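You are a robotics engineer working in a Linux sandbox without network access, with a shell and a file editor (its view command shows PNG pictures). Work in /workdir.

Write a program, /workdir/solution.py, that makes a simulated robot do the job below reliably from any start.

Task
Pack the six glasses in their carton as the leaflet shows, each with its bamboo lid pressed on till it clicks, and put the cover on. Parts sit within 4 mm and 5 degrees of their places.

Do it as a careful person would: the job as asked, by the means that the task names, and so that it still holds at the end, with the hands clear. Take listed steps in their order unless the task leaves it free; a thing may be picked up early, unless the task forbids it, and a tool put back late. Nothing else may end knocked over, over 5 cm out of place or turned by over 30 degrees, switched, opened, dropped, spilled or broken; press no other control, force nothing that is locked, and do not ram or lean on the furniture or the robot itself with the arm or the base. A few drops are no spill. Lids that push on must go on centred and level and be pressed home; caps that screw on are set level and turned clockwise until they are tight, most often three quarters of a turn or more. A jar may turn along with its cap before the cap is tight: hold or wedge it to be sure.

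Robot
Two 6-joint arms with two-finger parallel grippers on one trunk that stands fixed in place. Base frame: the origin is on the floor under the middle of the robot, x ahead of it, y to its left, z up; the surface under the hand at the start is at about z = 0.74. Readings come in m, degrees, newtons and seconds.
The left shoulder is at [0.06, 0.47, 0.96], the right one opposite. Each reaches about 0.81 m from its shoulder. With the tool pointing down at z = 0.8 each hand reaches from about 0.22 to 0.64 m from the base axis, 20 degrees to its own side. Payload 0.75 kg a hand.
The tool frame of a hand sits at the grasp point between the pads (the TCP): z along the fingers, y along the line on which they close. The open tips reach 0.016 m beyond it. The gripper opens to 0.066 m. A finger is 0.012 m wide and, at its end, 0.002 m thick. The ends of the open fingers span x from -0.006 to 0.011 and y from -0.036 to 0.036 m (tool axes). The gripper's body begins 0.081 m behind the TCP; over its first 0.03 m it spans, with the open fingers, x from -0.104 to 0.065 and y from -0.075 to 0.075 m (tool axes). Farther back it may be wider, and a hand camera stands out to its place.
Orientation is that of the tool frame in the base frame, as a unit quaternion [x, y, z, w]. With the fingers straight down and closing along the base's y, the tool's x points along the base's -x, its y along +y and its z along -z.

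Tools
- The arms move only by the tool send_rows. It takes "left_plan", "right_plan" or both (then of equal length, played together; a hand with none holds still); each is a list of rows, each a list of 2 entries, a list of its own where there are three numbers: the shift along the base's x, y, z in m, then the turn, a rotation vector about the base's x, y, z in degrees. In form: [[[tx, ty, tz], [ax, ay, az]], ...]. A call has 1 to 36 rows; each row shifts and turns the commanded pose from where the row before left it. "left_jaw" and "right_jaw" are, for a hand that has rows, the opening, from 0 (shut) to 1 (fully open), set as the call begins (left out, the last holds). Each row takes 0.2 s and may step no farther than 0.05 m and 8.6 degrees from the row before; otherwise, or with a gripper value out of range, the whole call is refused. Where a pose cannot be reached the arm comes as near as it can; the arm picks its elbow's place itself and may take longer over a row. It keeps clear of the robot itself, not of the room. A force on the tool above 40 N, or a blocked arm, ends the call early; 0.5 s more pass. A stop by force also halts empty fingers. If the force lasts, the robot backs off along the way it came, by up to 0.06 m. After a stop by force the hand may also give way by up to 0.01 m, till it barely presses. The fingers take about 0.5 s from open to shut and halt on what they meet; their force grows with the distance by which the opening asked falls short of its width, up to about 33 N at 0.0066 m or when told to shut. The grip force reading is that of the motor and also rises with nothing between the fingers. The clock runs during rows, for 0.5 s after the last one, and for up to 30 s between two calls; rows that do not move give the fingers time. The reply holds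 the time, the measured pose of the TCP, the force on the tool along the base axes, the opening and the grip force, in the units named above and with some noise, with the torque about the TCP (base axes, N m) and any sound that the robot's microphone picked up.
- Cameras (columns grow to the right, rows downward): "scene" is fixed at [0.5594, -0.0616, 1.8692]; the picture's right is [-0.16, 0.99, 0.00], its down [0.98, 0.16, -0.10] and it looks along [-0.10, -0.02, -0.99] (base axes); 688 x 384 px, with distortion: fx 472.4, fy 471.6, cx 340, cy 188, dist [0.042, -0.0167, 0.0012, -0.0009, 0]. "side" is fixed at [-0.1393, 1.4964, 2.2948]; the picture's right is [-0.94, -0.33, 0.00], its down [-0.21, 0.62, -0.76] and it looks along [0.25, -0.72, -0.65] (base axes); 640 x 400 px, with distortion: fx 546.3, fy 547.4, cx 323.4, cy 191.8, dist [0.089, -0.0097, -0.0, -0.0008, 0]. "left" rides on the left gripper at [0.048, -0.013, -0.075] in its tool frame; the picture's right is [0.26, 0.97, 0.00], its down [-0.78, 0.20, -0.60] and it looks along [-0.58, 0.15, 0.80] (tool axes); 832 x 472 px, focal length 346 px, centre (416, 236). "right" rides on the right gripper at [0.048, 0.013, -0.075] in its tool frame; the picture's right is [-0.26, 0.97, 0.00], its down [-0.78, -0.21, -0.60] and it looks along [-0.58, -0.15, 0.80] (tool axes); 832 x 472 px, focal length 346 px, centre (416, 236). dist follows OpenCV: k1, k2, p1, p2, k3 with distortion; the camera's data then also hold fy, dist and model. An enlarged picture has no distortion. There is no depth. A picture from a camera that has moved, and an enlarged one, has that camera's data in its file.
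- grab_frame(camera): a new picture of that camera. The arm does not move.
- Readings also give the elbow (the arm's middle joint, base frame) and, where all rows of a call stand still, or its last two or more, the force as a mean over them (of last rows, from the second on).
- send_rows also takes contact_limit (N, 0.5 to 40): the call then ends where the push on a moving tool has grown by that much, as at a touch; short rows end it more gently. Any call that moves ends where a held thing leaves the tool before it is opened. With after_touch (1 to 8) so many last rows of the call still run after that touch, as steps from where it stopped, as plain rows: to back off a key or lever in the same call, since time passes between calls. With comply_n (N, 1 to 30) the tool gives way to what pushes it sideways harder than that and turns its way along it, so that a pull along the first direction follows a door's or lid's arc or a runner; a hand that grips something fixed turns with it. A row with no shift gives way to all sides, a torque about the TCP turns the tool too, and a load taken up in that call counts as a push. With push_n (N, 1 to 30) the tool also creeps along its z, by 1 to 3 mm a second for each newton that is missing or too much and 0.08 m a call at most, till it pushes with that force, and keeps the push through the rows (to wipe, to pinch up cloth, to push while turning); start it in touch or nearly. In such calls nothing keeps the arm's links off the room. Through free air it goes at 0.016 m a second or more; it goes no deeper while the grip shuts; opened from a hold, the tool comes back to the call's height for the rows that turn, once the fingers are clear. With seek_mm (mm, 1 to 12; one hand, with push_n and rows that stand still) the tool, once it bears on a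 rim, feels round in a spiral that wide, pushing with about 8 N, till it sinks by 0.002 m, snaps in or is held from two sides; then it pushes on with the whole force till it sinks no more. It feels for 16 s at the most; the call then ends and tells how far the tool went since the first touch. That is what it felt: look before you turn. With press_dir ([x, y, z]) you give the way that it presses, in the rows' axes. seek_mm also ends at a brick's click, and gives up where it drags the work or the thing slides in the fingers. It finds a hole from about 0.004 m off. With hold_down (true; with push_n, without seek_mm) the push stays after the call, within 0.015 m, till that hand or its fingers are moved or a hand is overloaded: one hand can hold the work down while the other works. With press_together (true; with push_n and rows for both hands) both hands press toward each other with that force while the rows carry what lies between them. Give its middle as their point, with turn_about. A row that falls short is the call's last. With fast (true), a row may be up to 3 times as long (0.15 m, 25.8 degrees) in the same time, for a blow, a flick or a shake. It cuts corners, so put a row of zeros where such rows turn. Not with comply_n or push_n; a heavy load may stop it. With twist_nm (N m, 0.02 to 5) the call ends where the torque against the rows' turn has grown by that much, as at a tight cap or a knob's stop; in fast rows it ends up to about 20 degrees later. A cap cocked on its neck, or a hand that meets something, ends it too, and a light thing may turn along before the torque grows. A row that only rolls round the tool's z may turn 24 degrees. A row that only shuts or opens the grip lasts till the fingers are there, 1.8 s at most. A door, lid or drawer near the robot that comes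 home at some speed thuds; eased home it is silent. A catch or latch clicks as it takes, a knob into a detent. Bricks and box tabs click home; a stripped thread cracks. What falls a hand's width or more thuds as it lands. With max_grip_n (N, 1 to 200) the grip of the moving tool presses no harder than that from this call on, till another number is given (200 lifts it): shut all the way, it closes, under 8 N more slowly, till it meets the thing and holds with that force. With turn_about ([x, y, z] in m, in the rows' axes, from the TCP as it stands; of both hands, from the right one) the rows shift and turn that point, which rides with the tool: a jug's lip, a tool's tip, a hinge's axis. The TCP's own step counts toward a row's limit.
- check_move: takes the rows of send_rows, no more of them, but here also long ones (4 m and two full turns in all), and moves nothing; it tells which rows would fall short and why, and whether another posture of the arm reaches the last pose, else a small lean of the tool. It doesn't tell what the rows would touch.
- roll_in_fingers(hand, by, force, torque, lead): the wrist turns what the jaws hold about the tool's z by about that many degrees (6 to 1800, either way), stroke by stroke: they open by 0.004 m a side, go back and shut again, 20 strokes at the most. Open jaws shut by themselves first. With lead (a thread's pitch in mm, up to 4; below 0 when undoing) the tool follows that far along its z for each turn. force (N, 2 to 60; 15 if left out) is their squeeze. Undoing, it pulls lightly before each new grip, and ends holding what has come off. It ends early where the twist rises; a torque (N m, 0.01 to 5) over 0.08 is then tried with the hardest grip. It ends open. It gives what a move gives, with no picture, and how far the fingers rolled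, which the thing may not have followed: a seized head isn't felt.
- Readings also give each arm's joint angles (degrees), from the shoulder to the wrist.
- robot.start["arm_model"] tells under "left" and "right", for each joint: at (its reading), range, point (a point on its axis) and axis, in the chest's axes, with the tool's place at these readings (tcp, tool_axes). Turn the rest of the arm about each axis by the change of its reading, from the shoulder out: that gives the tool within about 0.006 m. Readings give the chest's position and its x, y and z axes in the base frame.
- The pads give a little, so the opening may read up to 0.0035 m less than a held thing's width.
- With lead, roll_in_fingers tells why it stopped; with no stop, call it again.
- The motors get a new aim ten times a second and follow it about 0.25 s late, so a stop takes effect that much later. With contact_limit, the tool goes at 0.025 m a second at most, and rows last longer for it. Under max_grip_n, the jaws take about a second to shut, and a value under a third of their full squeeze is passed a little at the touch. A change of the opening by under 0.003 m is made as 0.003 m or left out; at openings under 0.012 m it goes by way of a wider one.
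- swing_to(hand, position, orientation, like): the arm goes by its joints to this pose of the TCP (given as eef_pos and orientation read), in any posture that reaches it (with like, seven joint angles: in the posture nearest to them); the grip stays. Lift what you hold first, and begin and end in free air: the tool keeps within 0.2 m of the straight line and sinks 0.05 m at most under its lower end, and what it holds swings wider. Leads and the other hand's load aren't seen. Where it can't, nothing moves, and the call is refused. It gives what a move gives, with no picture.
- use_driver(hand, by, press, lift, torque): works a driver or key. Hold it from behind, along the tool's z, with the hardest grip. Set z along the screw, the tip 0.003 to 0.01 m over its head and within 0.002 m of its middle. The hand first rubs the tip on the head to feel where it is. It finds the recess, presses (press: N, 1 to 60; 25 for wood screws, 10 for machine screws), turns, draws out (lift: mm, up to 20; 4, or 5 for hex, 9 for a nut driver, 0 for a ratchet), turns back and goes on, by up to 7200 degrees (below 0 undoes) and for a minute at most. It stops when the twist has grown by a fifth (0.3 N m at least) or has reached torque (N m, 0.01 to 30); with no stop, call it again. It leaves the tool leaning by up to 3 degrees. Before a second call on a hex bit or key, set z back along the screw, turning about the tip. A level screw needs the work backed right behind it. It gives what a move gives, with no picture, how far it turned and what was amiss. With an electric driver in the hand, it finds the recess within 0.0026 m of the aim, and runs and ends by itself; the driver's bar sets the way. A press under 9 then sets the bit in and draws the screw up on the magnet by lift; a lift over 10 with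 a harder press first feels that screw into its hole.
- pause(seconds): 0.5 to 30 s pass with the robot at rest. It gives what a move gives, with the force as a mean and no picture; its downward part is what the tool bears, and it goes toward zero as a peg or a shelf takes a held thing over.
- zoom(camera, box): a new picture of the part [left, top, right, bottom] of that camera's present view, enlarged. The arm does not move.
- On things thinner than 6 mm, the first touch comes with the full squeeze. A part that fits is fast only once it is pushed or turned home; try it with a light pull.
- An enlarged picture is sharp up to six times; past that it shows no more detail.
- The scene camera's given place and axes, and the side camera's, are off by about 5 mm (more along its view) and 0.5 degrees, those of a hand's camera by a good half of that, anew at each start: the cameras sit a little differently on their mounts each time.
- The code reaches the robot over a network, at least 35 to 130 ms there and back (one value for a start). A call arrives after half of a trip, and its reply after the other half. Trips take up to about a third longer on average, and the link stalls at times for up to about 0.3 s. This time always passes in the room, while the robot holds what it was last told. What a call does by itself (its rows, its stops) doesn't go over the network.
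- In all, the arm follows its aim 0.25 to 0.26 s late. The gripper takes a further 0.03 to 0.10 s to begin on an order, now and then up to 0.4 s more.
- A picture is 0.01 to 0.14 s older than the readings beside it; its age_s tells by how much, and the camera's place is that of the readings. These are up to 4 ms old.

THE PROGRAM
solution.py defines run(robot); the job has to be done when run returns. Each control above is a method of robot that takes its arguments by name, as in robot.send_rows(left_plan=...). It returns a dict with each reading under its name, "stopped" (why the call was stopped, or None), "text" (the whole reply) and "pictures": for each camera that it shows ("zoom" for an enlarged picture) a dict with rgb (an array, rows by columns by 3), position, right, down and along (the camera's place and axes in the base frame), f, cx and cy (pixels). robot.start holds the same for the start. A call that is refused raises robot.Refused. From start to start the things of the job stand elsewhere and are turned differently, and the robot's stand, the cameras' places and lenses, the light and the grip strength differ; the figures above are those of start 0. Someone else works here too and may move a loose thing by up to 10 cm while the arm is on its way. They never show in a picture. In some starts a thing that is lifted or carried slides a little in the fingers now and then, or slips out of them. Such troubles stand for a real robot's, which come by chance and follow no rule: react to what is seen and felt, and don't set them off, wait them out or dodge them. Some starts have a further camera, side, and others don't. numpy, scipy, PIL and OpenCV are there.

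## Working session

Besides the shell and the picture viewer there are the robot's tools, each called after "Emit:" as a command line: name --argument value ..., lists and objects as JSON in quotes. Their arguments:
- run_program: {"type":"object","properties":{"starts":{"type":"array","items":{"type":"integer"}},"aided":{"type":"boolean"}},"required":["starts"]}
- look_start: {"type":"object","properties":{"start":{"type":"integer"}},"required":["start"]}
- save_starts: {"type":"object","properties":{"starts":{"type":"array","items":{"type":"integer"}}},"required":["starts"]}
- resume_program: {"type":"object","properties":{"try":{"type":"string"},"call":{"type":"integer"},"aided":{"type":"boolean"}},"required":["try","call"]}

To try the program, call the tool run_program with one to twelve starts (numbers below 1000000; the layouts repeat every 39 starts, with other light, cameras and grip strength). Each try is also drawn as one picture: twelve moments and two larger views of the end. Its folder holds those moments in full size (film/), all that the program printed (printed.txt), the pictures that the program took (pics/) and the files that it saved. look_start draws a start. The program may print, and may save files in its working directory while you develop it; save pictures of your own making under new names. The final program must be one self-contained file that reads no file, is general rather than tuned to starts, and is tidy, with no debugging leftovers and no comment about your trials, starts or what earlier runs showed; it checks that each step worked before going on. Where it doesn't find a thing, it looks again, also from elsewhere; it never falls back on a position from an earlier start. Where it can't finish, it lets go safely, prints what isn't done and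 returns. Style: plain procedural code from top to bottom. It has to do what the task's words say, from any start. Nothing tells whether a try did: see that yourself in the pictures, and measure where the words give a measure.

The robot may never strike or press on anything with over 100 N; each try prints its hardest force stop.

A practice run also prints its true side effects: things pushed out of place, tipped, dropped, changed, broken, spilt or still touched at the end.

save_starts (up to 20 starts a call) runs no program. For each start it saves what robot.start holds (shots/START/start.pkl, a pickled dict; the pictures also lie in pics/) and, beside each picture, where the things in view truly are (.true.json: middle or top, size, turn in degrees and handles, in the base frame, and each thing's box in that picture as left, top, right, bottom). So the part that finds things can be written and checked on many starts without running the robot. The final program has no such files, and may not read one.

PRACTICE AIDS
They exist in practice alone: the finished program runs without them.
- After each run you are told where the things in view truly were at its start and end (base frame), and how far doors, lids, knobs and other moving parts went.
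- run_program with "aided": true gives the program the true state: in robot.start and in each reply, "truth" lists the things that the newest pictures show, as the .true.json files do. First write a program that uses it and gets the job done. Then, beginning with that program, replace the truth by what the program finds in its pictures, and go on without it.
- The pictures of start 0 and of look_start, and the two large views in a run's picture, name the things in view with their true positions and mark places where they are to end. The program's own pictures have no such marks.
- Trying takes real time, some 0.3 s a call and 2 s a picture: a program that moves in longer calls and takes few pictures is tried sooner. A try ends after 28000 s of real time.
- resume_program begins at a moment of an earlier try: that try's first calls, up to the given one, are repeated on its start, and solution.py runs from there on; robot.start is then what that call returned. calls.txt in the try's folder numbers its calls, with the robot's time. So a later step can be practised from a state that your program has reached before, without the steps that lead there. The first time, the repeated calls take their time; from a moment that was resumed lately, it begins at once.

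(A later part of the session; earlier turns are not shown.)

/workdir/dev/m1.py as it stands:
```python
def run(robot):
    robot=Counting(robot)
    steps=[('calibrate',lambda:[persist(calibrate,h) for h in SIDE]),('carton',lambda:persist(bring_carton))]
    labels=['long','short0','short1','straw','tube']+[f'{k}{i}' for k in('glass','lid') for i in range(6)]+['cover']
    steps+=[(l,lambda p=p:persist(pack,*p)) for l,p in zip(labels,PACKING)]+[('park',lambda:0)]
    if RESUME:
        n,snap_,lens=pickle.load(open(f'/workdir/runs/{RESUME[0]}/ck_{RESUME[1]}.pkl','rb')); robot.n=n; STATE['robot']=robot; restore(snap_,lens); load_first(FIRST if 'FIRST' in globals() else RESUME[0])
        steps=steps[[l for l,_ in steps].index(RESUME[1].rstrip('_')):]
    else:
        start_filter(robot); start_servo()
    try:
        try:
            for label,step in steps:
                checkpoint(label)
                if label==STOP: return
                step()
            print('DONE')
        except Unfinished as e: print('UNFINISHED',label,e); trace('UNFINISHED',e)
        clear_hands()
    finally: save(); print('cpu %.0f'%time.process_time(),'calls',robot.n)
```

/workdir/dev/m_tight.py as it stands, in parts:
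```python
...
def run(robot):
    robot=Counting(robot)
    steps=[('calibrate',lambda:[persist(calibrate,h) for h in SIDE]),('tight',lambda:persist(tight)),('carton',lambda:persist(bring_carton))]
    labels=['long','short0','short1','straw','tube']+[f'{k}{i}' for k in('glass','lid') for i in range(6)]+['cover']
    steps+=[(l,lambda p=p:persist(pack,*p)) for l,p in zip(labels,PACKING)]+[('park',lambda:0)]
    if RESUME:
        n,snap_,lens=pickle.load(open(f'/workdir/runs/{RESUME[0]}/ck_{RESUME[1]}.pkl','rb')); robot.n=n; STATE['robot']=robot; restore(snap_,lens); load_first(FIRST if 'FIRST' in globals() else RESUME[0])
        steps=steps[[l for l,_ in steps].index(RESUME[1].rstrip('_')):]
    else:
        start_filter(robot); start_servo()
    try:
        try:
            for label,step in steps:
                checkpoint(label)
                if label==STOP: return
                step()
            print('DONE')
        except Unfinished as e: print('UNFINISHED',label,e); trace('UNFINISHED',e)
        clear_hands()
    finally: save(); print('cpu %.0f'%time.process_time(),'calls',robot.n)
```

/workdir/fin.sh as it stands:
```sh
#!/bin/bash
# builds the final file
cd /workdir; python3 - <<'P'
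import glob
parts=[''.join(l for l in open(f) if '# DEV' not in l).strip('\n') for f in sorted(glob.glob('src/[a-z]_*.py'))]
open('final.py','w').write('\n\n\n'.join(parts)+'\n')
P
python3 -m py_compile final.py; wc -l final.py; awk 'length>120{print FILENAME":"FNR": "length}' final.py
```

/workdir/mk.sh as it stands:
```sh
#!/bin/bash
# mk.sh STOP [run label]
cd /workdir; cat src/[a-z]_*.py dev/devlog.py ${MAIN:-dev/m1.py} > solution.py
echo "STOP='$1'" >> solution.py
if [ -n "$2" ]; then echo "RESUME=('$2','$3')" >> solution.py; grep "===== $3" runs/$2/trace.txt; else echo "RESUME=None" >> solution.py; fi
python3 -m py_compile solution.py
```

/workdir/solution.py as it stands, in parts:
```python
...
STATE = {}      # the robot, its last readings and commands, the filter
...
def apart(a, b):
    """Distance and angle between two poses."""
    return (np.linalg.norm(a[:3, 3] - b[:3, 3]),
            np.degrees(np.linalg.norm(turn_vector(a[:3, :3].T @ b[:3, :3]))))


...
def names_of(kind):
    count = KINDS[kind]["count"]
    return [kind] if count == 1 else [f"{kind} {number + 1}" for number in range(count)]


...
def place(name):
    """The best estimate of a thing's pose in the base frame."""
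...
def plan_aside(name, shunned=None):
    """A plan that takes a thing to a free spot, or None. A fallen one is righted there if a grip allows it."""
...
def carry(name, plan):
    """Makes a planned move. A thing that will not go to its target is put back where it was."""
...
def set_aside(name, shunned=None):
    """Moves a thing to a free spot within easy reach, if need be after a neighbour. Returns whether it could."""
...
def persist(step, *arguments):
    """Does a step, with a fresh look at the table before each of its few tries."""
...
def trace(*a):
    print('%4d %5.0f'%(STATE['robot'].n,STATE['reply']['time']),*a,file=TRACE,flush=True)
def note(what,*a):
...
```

```bash
cd /workdir; ./fin.sh; cp final.py solution.py; cp -r src src_old12; grep -h "TIGHT\|MISHAP\|stall" runs/061_start*/trace.txt | cut -c1-160; sed -n '/===== tight/,/===== carton/p' runs/061_start1014/trace.txt | cut -c1-170; grep -c "DEV\|trace(\|note(" solution.py; python3 -m pyflakes solution.py 2>&1 | head; python3 - <<'P'
import ast,re
s=open('/workdir/solution.py').read(); t=ast.parse(s)
names=[n.name for n in t.body if isinstance(n,ast.FunctionDef)]+[x.id for n in t.body if isinstance(n,ast.Assign) for y in n.targets for x in ast.walk(y) if isinstance(x,ast.Name)]
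print([n for n in names if len(re.findall(r'\b'+n+r'\b',s))<2], [n for n in set(names) if names.count(n)>1])
P
sed -n '/^def set_aside/,/^def persist/p' solution.py
```

```text
1934 final.py
  44    80 TIGHT lid 2 0 False [84, 0, 95, 127, 207, 189]
 572   692   stall 1 74.2 to 65.2 reached 70.9 -1.8
  38    80 ===== tight
  44    80 check can:98 cor:99 lor:96 sh1:94 sh2:94 stx:89 bre:83 gl1:100 gl2:99 gl3:99 gl4:89 gl5:83 gl6:78 li1:99 li2:100 li3:98 li4:98 li5:99 li6:100 
  44    80 TIGHT lid 2 0 False [84, 0, 95, 127, 207, 189]
  44    80 ===== carton
0
python3.13: No module named pyflakes
['run'] []
def set_aside(name, shunned=None):
    """Moves a thing to a free spot within easy reach, if need be after a neighbour. Returns whether it could."""
    plan = plan_aside(name, shunned)
    if not (plan or shunned):
        neighbour = in_the_way(name, plan_aside)
        plan = neighbour and set_aside(neighbour, name) and plan_aside(name)
    if plan:
        carry(name, plan)
    return bool(plan)


def on_top(name):
    """Whether a loose thing lies on another one."""
    return place(name)[2, 3] > TRAY_Z + 4 * MM


def stand_up():
    """Rights a fallen thing if it lies on top or no upright one of its kind is left, if need be in several goes."""
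    for _, (fallen, (upright, *_)) in product(range(3), RIGHTING.items()):
        due = [name for name in loose_things([fallen]) if on_top(name) or not loose_things([upright])]
        if due and not set_aside(due[0]):
            raise Mishap(f"the {due[0]} cannot be moved")


def bring_carton():
    """Clears the packing place and moves the carton there, in several goes where one grip will not do."""
    for _ in range(4):
        goal, now = packing_place(), place("carton")
        distance, angle = apart(now, goal)
        if distance < 0.012 and angle < 8:
            return
        for name in names_of("lid") + names_of("glass"):
            if depth_in(footprint("carton", goal), place(name)[:2, 3]) > -0.06:
                set_aside(name)
        scene, targets = obstacles({"carton", "room", *SIDE}), []
        for share in (0, 0.5):
            for spin in range(-180, 180, 45):
                target = pose(about_z(spin) @ goal[:3, :3], goal[:3, 3] + share * (now[:3, 3] - goal[:3, 3]))
                gain = (distance - apart(target, goal)[0]) / 0.05 + (angle - abs(spin)) / 45
                if clearance(apply(target, THINGS["carton"]["shape"]["points"]), scene, 0.008) >= 0.008 and gain > 0:
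                    targets.append((target, gain + 2 * (share == spin == 0)))
        plan = plan_move("carton", targets)
        if plan is None:
            break
        carry("carton", plan)
    raise Mishap("the carton cannot be brought within reach of both hands")


def seated(name, target):
    """Whether a thing is down in its place and upright."""
    error = (local_pose(name) - target)[:3, 3] / MM
    proud = 5.5 if THINGS[name]["kind"] == "lid" else 4
    return np.linalg.norm(error[:2]) < 5.5 and error[2] < proud and lean(local_pose(name)) < 6


def handy(name, plan):
    """Whether there is a plan, and it does not take a far thing with a slanting grip."""
    return plan and (plan["tilt"] <= 30 or np.hypot(*(place(name)[:3, 3] - shoulder(plan["hand"]))[:2]) < 0.66)


def plan_packing(kind, target, parent):
    """The thing to take for a place and the plan for it, or None: one that lies on top, else the nearest handy one."""
    misplaced = thing_at(kind, target, parent)
    loose = sorted(loose_things([kind]), key=lambda name: (not on_top(name), place(name)[0, 3]))
    if not (misplaced or loose):
        raise Mishap(f"no {kind} is left to take")
    for name in [misplaced] if misplaced else loose:
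        plan = plan_move(name, alike(kind, target), parent)
        if handy(name, plan):
            break
    return name, plan


def pack(kind, target):
    """Puts a thing of this kind in its place, unless one sits there already; a lid is then pressed home."""
    stand_up()
    parent, plan = "carton", None
    if kind == "lid":
        parent, target = thing_at("glass", target, "carton"), ON_GLASS
    name = thing_at(kind, target, parent)
    if not (name and seated(name, target)):
        name, plan = plan_packing(kind, target, parent)
        neighbour = None if plan else in_the_way(name, lambda thing: plan_move(thing, alike(kind, target), parent))
        if neighbour or kind in FREE_STANDING and not (handy(name, plan) or plan and STATE["failures"] > 1):
            set_aside(neighbour or name, neighbour and name)
            name, plan = plan_packing(kind, target, parent)
        if plan is None:
            raise Mishap(f"no grip takes the {name} to its place")
        carry(name, plan)
        if not seated(name, target):
            raise Mishap(f"the {name} does not sit right")
    if kind == "lid":
        plan = plan or plan_move(name, alike(kind, target), parent)
        if plan is None:
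            raise Mishap(f"no hand reaches the {name} to press it")
        press_home(name, plan)


def persist(step, *arguments):
```

View /workdir/runs/061_start1048/film.png

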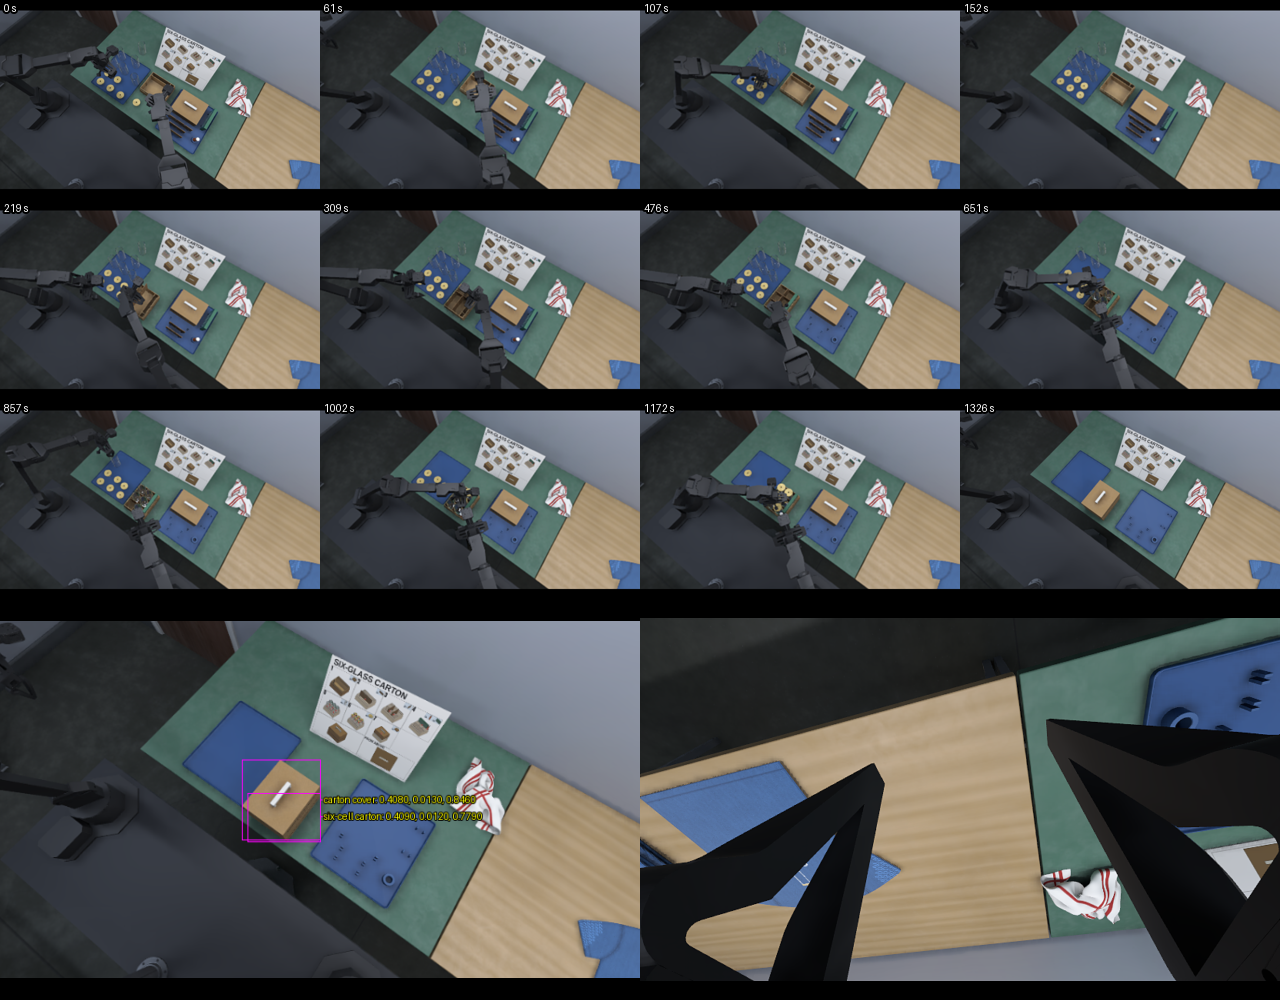

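```bash
cd /workdir; python3 - <<'P'
s=open('dev/m1.py').read()
s=s.replace("('carton',lambda:persist(bring_carton))]","('tight',lambda:persist(tight)),('again',lambda:persist(again)),('check',lambda:persist(lambda:0)),('carton',lambda:persist(bring_carton))]")
s='''def gaps(name): return [round(apart(place(name),place(n))[0]*1000-55) for n in names_of('lid') if n!=name]
def tight():
    global free_spots
    usual=free_spots; STATE['failures']=5
    try:
        for name in sorted(names_of('lid'),key=lambda n:place(n)[0,3]):
            free_spots=lambda *a:[s for s in usual(*a) if sum(apart(s,place(n))[0]<0.067 for n in names_of('lid') if n!=name)>=2]
            plan=plan_aside(name)
            if plan: STATE['failures']=0; carry(name,plan); STATE['tight']=name; trace('TIGHT',name,gaps(name)); return
    finally: free_spots=usual
def again():
    name=STATE['tight']; trace('AGAIN',set_aside(name),gaps(name))
'''+s
open('dev/m_tight.py','w').write(s)
P
MAIN=dev/m_tight.py ./mk.sh carton; tail -2 solution.py
```

```text
STOP='carton'
RESUME=None
```

Emit:
run_program --starts '[1048,1014]'

```text
start 1048: the program ran to its end; ended at 151 s after 96 calls; force stops 0; side effects: none; picture: runs/062_start1048/film.png
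truly, at the start (base frame, m): six-cell carton middle [0.553, -0.02, 0.779], turned -90.0 degrees; small can glass middle [0.533, 0.37, 0.801], turned 90.0 degrees; small can glass middle [0.533, 0.275, 0.801], turned 130.0 degrees; small can glass middle [0.512, 0.151, 0.801], turned -8.0 degrees; small can glass middle [0.619, 0.37, 0.801], turned -150.0 degrees; small can glass middle [0.628, 0.238, 0.801], turned -145.0 degrees; small can glass middle [0.757, 0.273, 0.796], turned -40.0 degrees; long divider middle [0.435, -0.285, 0.785], turned -90.0 degrees; short divider middle [0.397, -0.285, 0.785], turned -90.0 degrees; short divider middle [0.359, -0.285, 0.785], turned -90.0 degrees; straw box middle [0.56, -0.432, 0.795], turned 0.0 degrees; brush tube middle [0.4, -0.425, 0.801], turned 90.0 degrees; carton cover middle [0.56, -0.28, 0.796], turned -90.0 degrees; small bamboo lid middle [0.447, 0.37, 0.753], turned 90.0 degrees; small bamboo lid middle [0.447, 0.275, 0.753], turned 145.0 degrees; small bamboo lid middle [0.387, 0.05, 0.748], turned -89.0 degrees
truly, at the end (base frame, m): six-cell carton middle [0.553, -0.02, 0.779], turned -90.0 degrees; small can glass middle [0.533, 0.37, 0.801], turned 90.0 degrees; small can glass middle [0.533, 0.275, 0.801], turned 130.0 degrees; small can glass middle [0.512, 0.151, 0.801], turned -8.0 degrees; small can glass middle [0.619, 0.37, 0.801], turned -150.0 degrees; small can glass middle [0.628, 0.238, 0.801], turned -145.0 degrees; small can glass middle [0.757, 0.273, 0.796], turned -40.0 degrees; long divider middle [0.435, -0.285, 0.785], turned -90.0 degrees; short divider middle [0.397, -0.285, 0.785], turned -90.0 degrees; short divider middle [0.359, -0.285, 0.785], turned -90.0 degrees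; straw box middle [0.56, -0.432, 0.795], turned 0.0 degrees; brush tube middle [0.4, -0.425, 0.801], turned 90.0 degrees; carton cover middle [0.56, -0.28, 0.796], turned -90.0 degrees; small bamboo lid middle [0.447, 0.37, 0.753], turned 90.0 degrees; small bamboo lid middle [0.447, 0.275, 0.753], turned 145.0 degrees; small bamboo lid middle [0.387, 0.05, 0.748], turned -89.0 degrees
cpu 22 calls 96

start 1014: the program ran to its end; ended at 157 s after 98 calls; force stops 0; side effects: none; picture: runs/062_start1014/film.png
truly, at the start (base frame, m): six-cell carton middle [0.476, -0.125, 0.779], turned -177.0 degrees; small can glass middle [0.461, 0.271, 0.801], turned 90.0 degrees; small can glass middle [0.462, 0.176, 0.801], turned 130.0 degrees; small can glass middle [0.462, 0.081, 0.801], turned 170.0 degrees; small can glass middle [0.547, 0.271, 0.801], turned -150.0 degrees; small can glass middle [0.721, 0.108, 0.796], turned -178.0 degrees; small can glass middle [0.548, 0.081, 0.801], turned -70.0 degrees; long divider middle [0.385, -0.435, 0.785], turned -90.0 degrees; short divider middle [0.347, -0.435, 0.785], turned -90.0 degrees; short divider middle [0.309, -0.435, 0.785], turned -90.0 degrees; straw box middle [0.51, -0.582, 0.795], turned 0.0 degrees; brush tube middle [0.35, -0.575, 0.801], turned 90.0 degrees; carton cover middle [0.51, -0.43, 0.796], turned -90.0 degrees; small bamboo lid middle [0.375, 0.27, 0.753], turned 90.0 degrees; small bamboo lid middle [0.376, 0.175, 0.753], turned 145.0 degrees; small bamboo lid middle [0.376, 0.08, 0.753], turned -160.0 degrees
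truly, at the end (base frame, m): six-cell carton middle [0.476, -0.125, 0.779], turned -177.0 degrees; small can glass middle [0.461, 0.271, 0.801], turned 90.0 degrees; small can glass middle [0.462, 0.176, 0.801], turned 130.0 degrees; small can glass middle [0.462, 0.081, 0.801], turned 170.0 degrees; small can glass middle [0.547, 0.271, 0.801], turned -150.0 degrees; small can glass middle [0.721, 0.108, 0.796], turned -178.0 degrees; small can glass middle [0.548, 0.081, 0.801], turned -70.0 degrees; long divider middle [0.385, -0.435, 0.785], turned -90.0 degrees; short divider middle [0.347, -0.435, 0.785], turned -90.0 degrees; short divider middle [0.309, -0.435, 0.785], turned -90.0 degrees; straw box middle [0.51, -0.582, 0.795], turned 0.0 degrees; brush tube middle [0.35, -0.575, 0.801], turned 90.0 degrees; carton cover middle [0.51, -0.43, 0.796], turned -90.0 degrees; small bamboo lid middle [0.375, 0.27, 0.753], turned 90.0 degrees; small bamboo lid middle [0.376, 0.175, 0.753], turned 145.0 degrees; small bamboo lid middle [0.376, 0.08, 0.753], turned -160.0 degrees
cpu 22 calls 98
```

```bash
cd /workdir; cp final.py solution.py; for s in 1048 1014; do sed -n '/===== tight/,/===== carton/p' runs/062_start$s/trace.txt | grep -v " look " | cut -c1-170; done
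```

```text
  39    80 ===== tight
  45    80 check can:94 cor:100 lor:98 sh1:94 sh2:95 stx:85 bre:79 gl1:92 gl2:91 gl3:82 gl4:78 gl5:76 gl6:69 li1:96 li2:99 li3:97 li4:98 li5:96 li6:94 
  45    80 plan lid 6 left tilt 5.0 score 1.99 yaw -60 to -270
  51    94  at grip [ 0.2 -1.   0.7]
  52    95  width 54.0 14.7
  56   105   off 1.8 height 24.3 lean 0.1 Fz -0.7 slip [-0.17 -0.01  0.12] [ 0.34 -0.46  0.  ]
  58   109   push 1.5 [ 0.61 -0.42] -2.0
  59   109   off 0.6 height -0.4 lean 0.2 Fz -2.0 slip [-0.16 -0.01  0.05] [ 0.31 -0.5   0.  ]
  64   115 placed lid 6 off 1.4 height 0.0 lean 0.0
  64   115 TIGHT lid 6 [7, 8, 215, 9, 8]
  64   115 ===== again
  70   115 check can:94 cor:100 lor:97 sh1:94 sh2:95 stx:84 bre:80 gl1:87 gl2:91 gl3:83 gl4:78 gl5:86 gl6:70 li1:92 li2:- li3:99 li4:99 li5:93 li6:91 
  70   115 plan lid 6 left tilt 0.0 score 1.06 yaw -90 to -90
  77   133  at grip [-0.2  0.3 -0.4]
  78   134  width 54.0 15.4
  82   140   off 4.3 height 22.7 lean 0.4 Fz -1.4 slip [ 0.13 -0.01  1.82] [ 0.62 -0.09  0.  ]
  84   144   push 1.5 [ 1.23 -0.89] 0.2
  85   144   off 1.2 height -0.8 lean 0.3 Fz 0.2 slip [ 0.13 -0.01  1.78] [ 0.64 -0.21  0.  ]
  90   150 placed lid 6 off 0.9 height 0.0 lean 0.0
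  90   150 AGAIN True [51, 134, 86, 123, 29]
  90   150 ===== check
  96   150 check can:95 cor:100 lor:98 sh1:95 sh2:95 stx:84 bre:80 gl1:90 gl2:90 gl3:83 gl4:78 gl5:77 gl6:72 li1:- li2:- li3:98 li4:- li5:- li6:100 
  96   150 ===== carton
  38    80 ===== tight
  44    80 check can:98 cor:99 lor:95 sh1:93 sh2:94 stx:89 bre:84 gl1:100 gl2:100 gl3:99 gl4:89 gl5:83 gl6:78 li1:99 li2:100 li3:99 li4:98 li5:100 li6:98 
  44    80 plan lid 6 left tilt 0.0 score 2.00 yaw -180 to -90
  53    98  at grip [ 1.   0.5 -1.3]
  54   100  width 52.5 15.5
  58   107   off 0.7 height 23.9 lean 0.2 Fz -0.5 slip [-1.49  0.06  2.25] [-0.26 -0.28 -0.  ]
  60   112   push 1.5 [ 1.24 -0.73] -0.2
  61   112   off 1.3 height -0.4 lean 0.4 Fz -0.2 slip [-1.42  0.05  1.96] [-0.34 -0.19 -0.01]
  66   118 placed lid 6 off 1.7 height 0.0 lean 0.0
  66   118 TIGHT lid 6 [96, 97, 8, 13, 8]
  66   118 ===== again
  72   118 check can:98 cor:99 lor:96 sh1:94 sh2:94 stx:89 bre:84 gl1:99 gl2:98 gl3:98 gl4:90 gl5:82 gl6:77 li1:98 li2:99 li3:98 li4:97 li5:- li6:100 
  72   118 plan lid 6 left tilt 0.0 score 1.03 yaw 75 to -75
  79   135  at grip [ 0.7  0.  -0.2]
  80   136  width 54.2 14.6
  84   146   off 1.2 height 24.5 lean 0.3 Fz -1.4 slip [-0.62 -0.02  1.59] [ 0.5  -0.11  0.  ]
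  86   150   push 1.5 [ 1.71 -0.05] -0.8
  87   150   off 1.8 height 0.0 lean 0.3 Fz -0.8 slip [-0.57 -0.02  1.53] [ 0.59 -0.07  0.  ]
  92   156 placed lid 6 off 1.7 height 0.0 lean 0.0
  92   156 AGAIN True [121, 136, 26, 56, 22]
  92   156 ===== check
  98   156 check can:98 cor:99 lor:97 sh1:94 sh2:94 stx:88 bre:84 gl1:100 gl2:99 gl3:99 gl4:90 gl5:80 gl6:79 li1:99 li2:99 li3:100 li4:98 li5:100 li6:97 
  98   156 ===== carton
```

```bash
cd /workdir; cmp solution.py final.py && echo same; grep -n "open(\|pickle\|truth\|DEV\|import " solution.py; ls runs | grep -E "start10(5[0-9]|6[01])$"
```

```text
same
7:from contextlib import suppress
8:from functools import lru_cache
9:from itertools import product
11:import cv2
12:import numpy as np
13:from scipy.linalg import block_diag
14:from scipy.spatial import ConvexHull
15:from scipy.spatial.transform import Rotation
```

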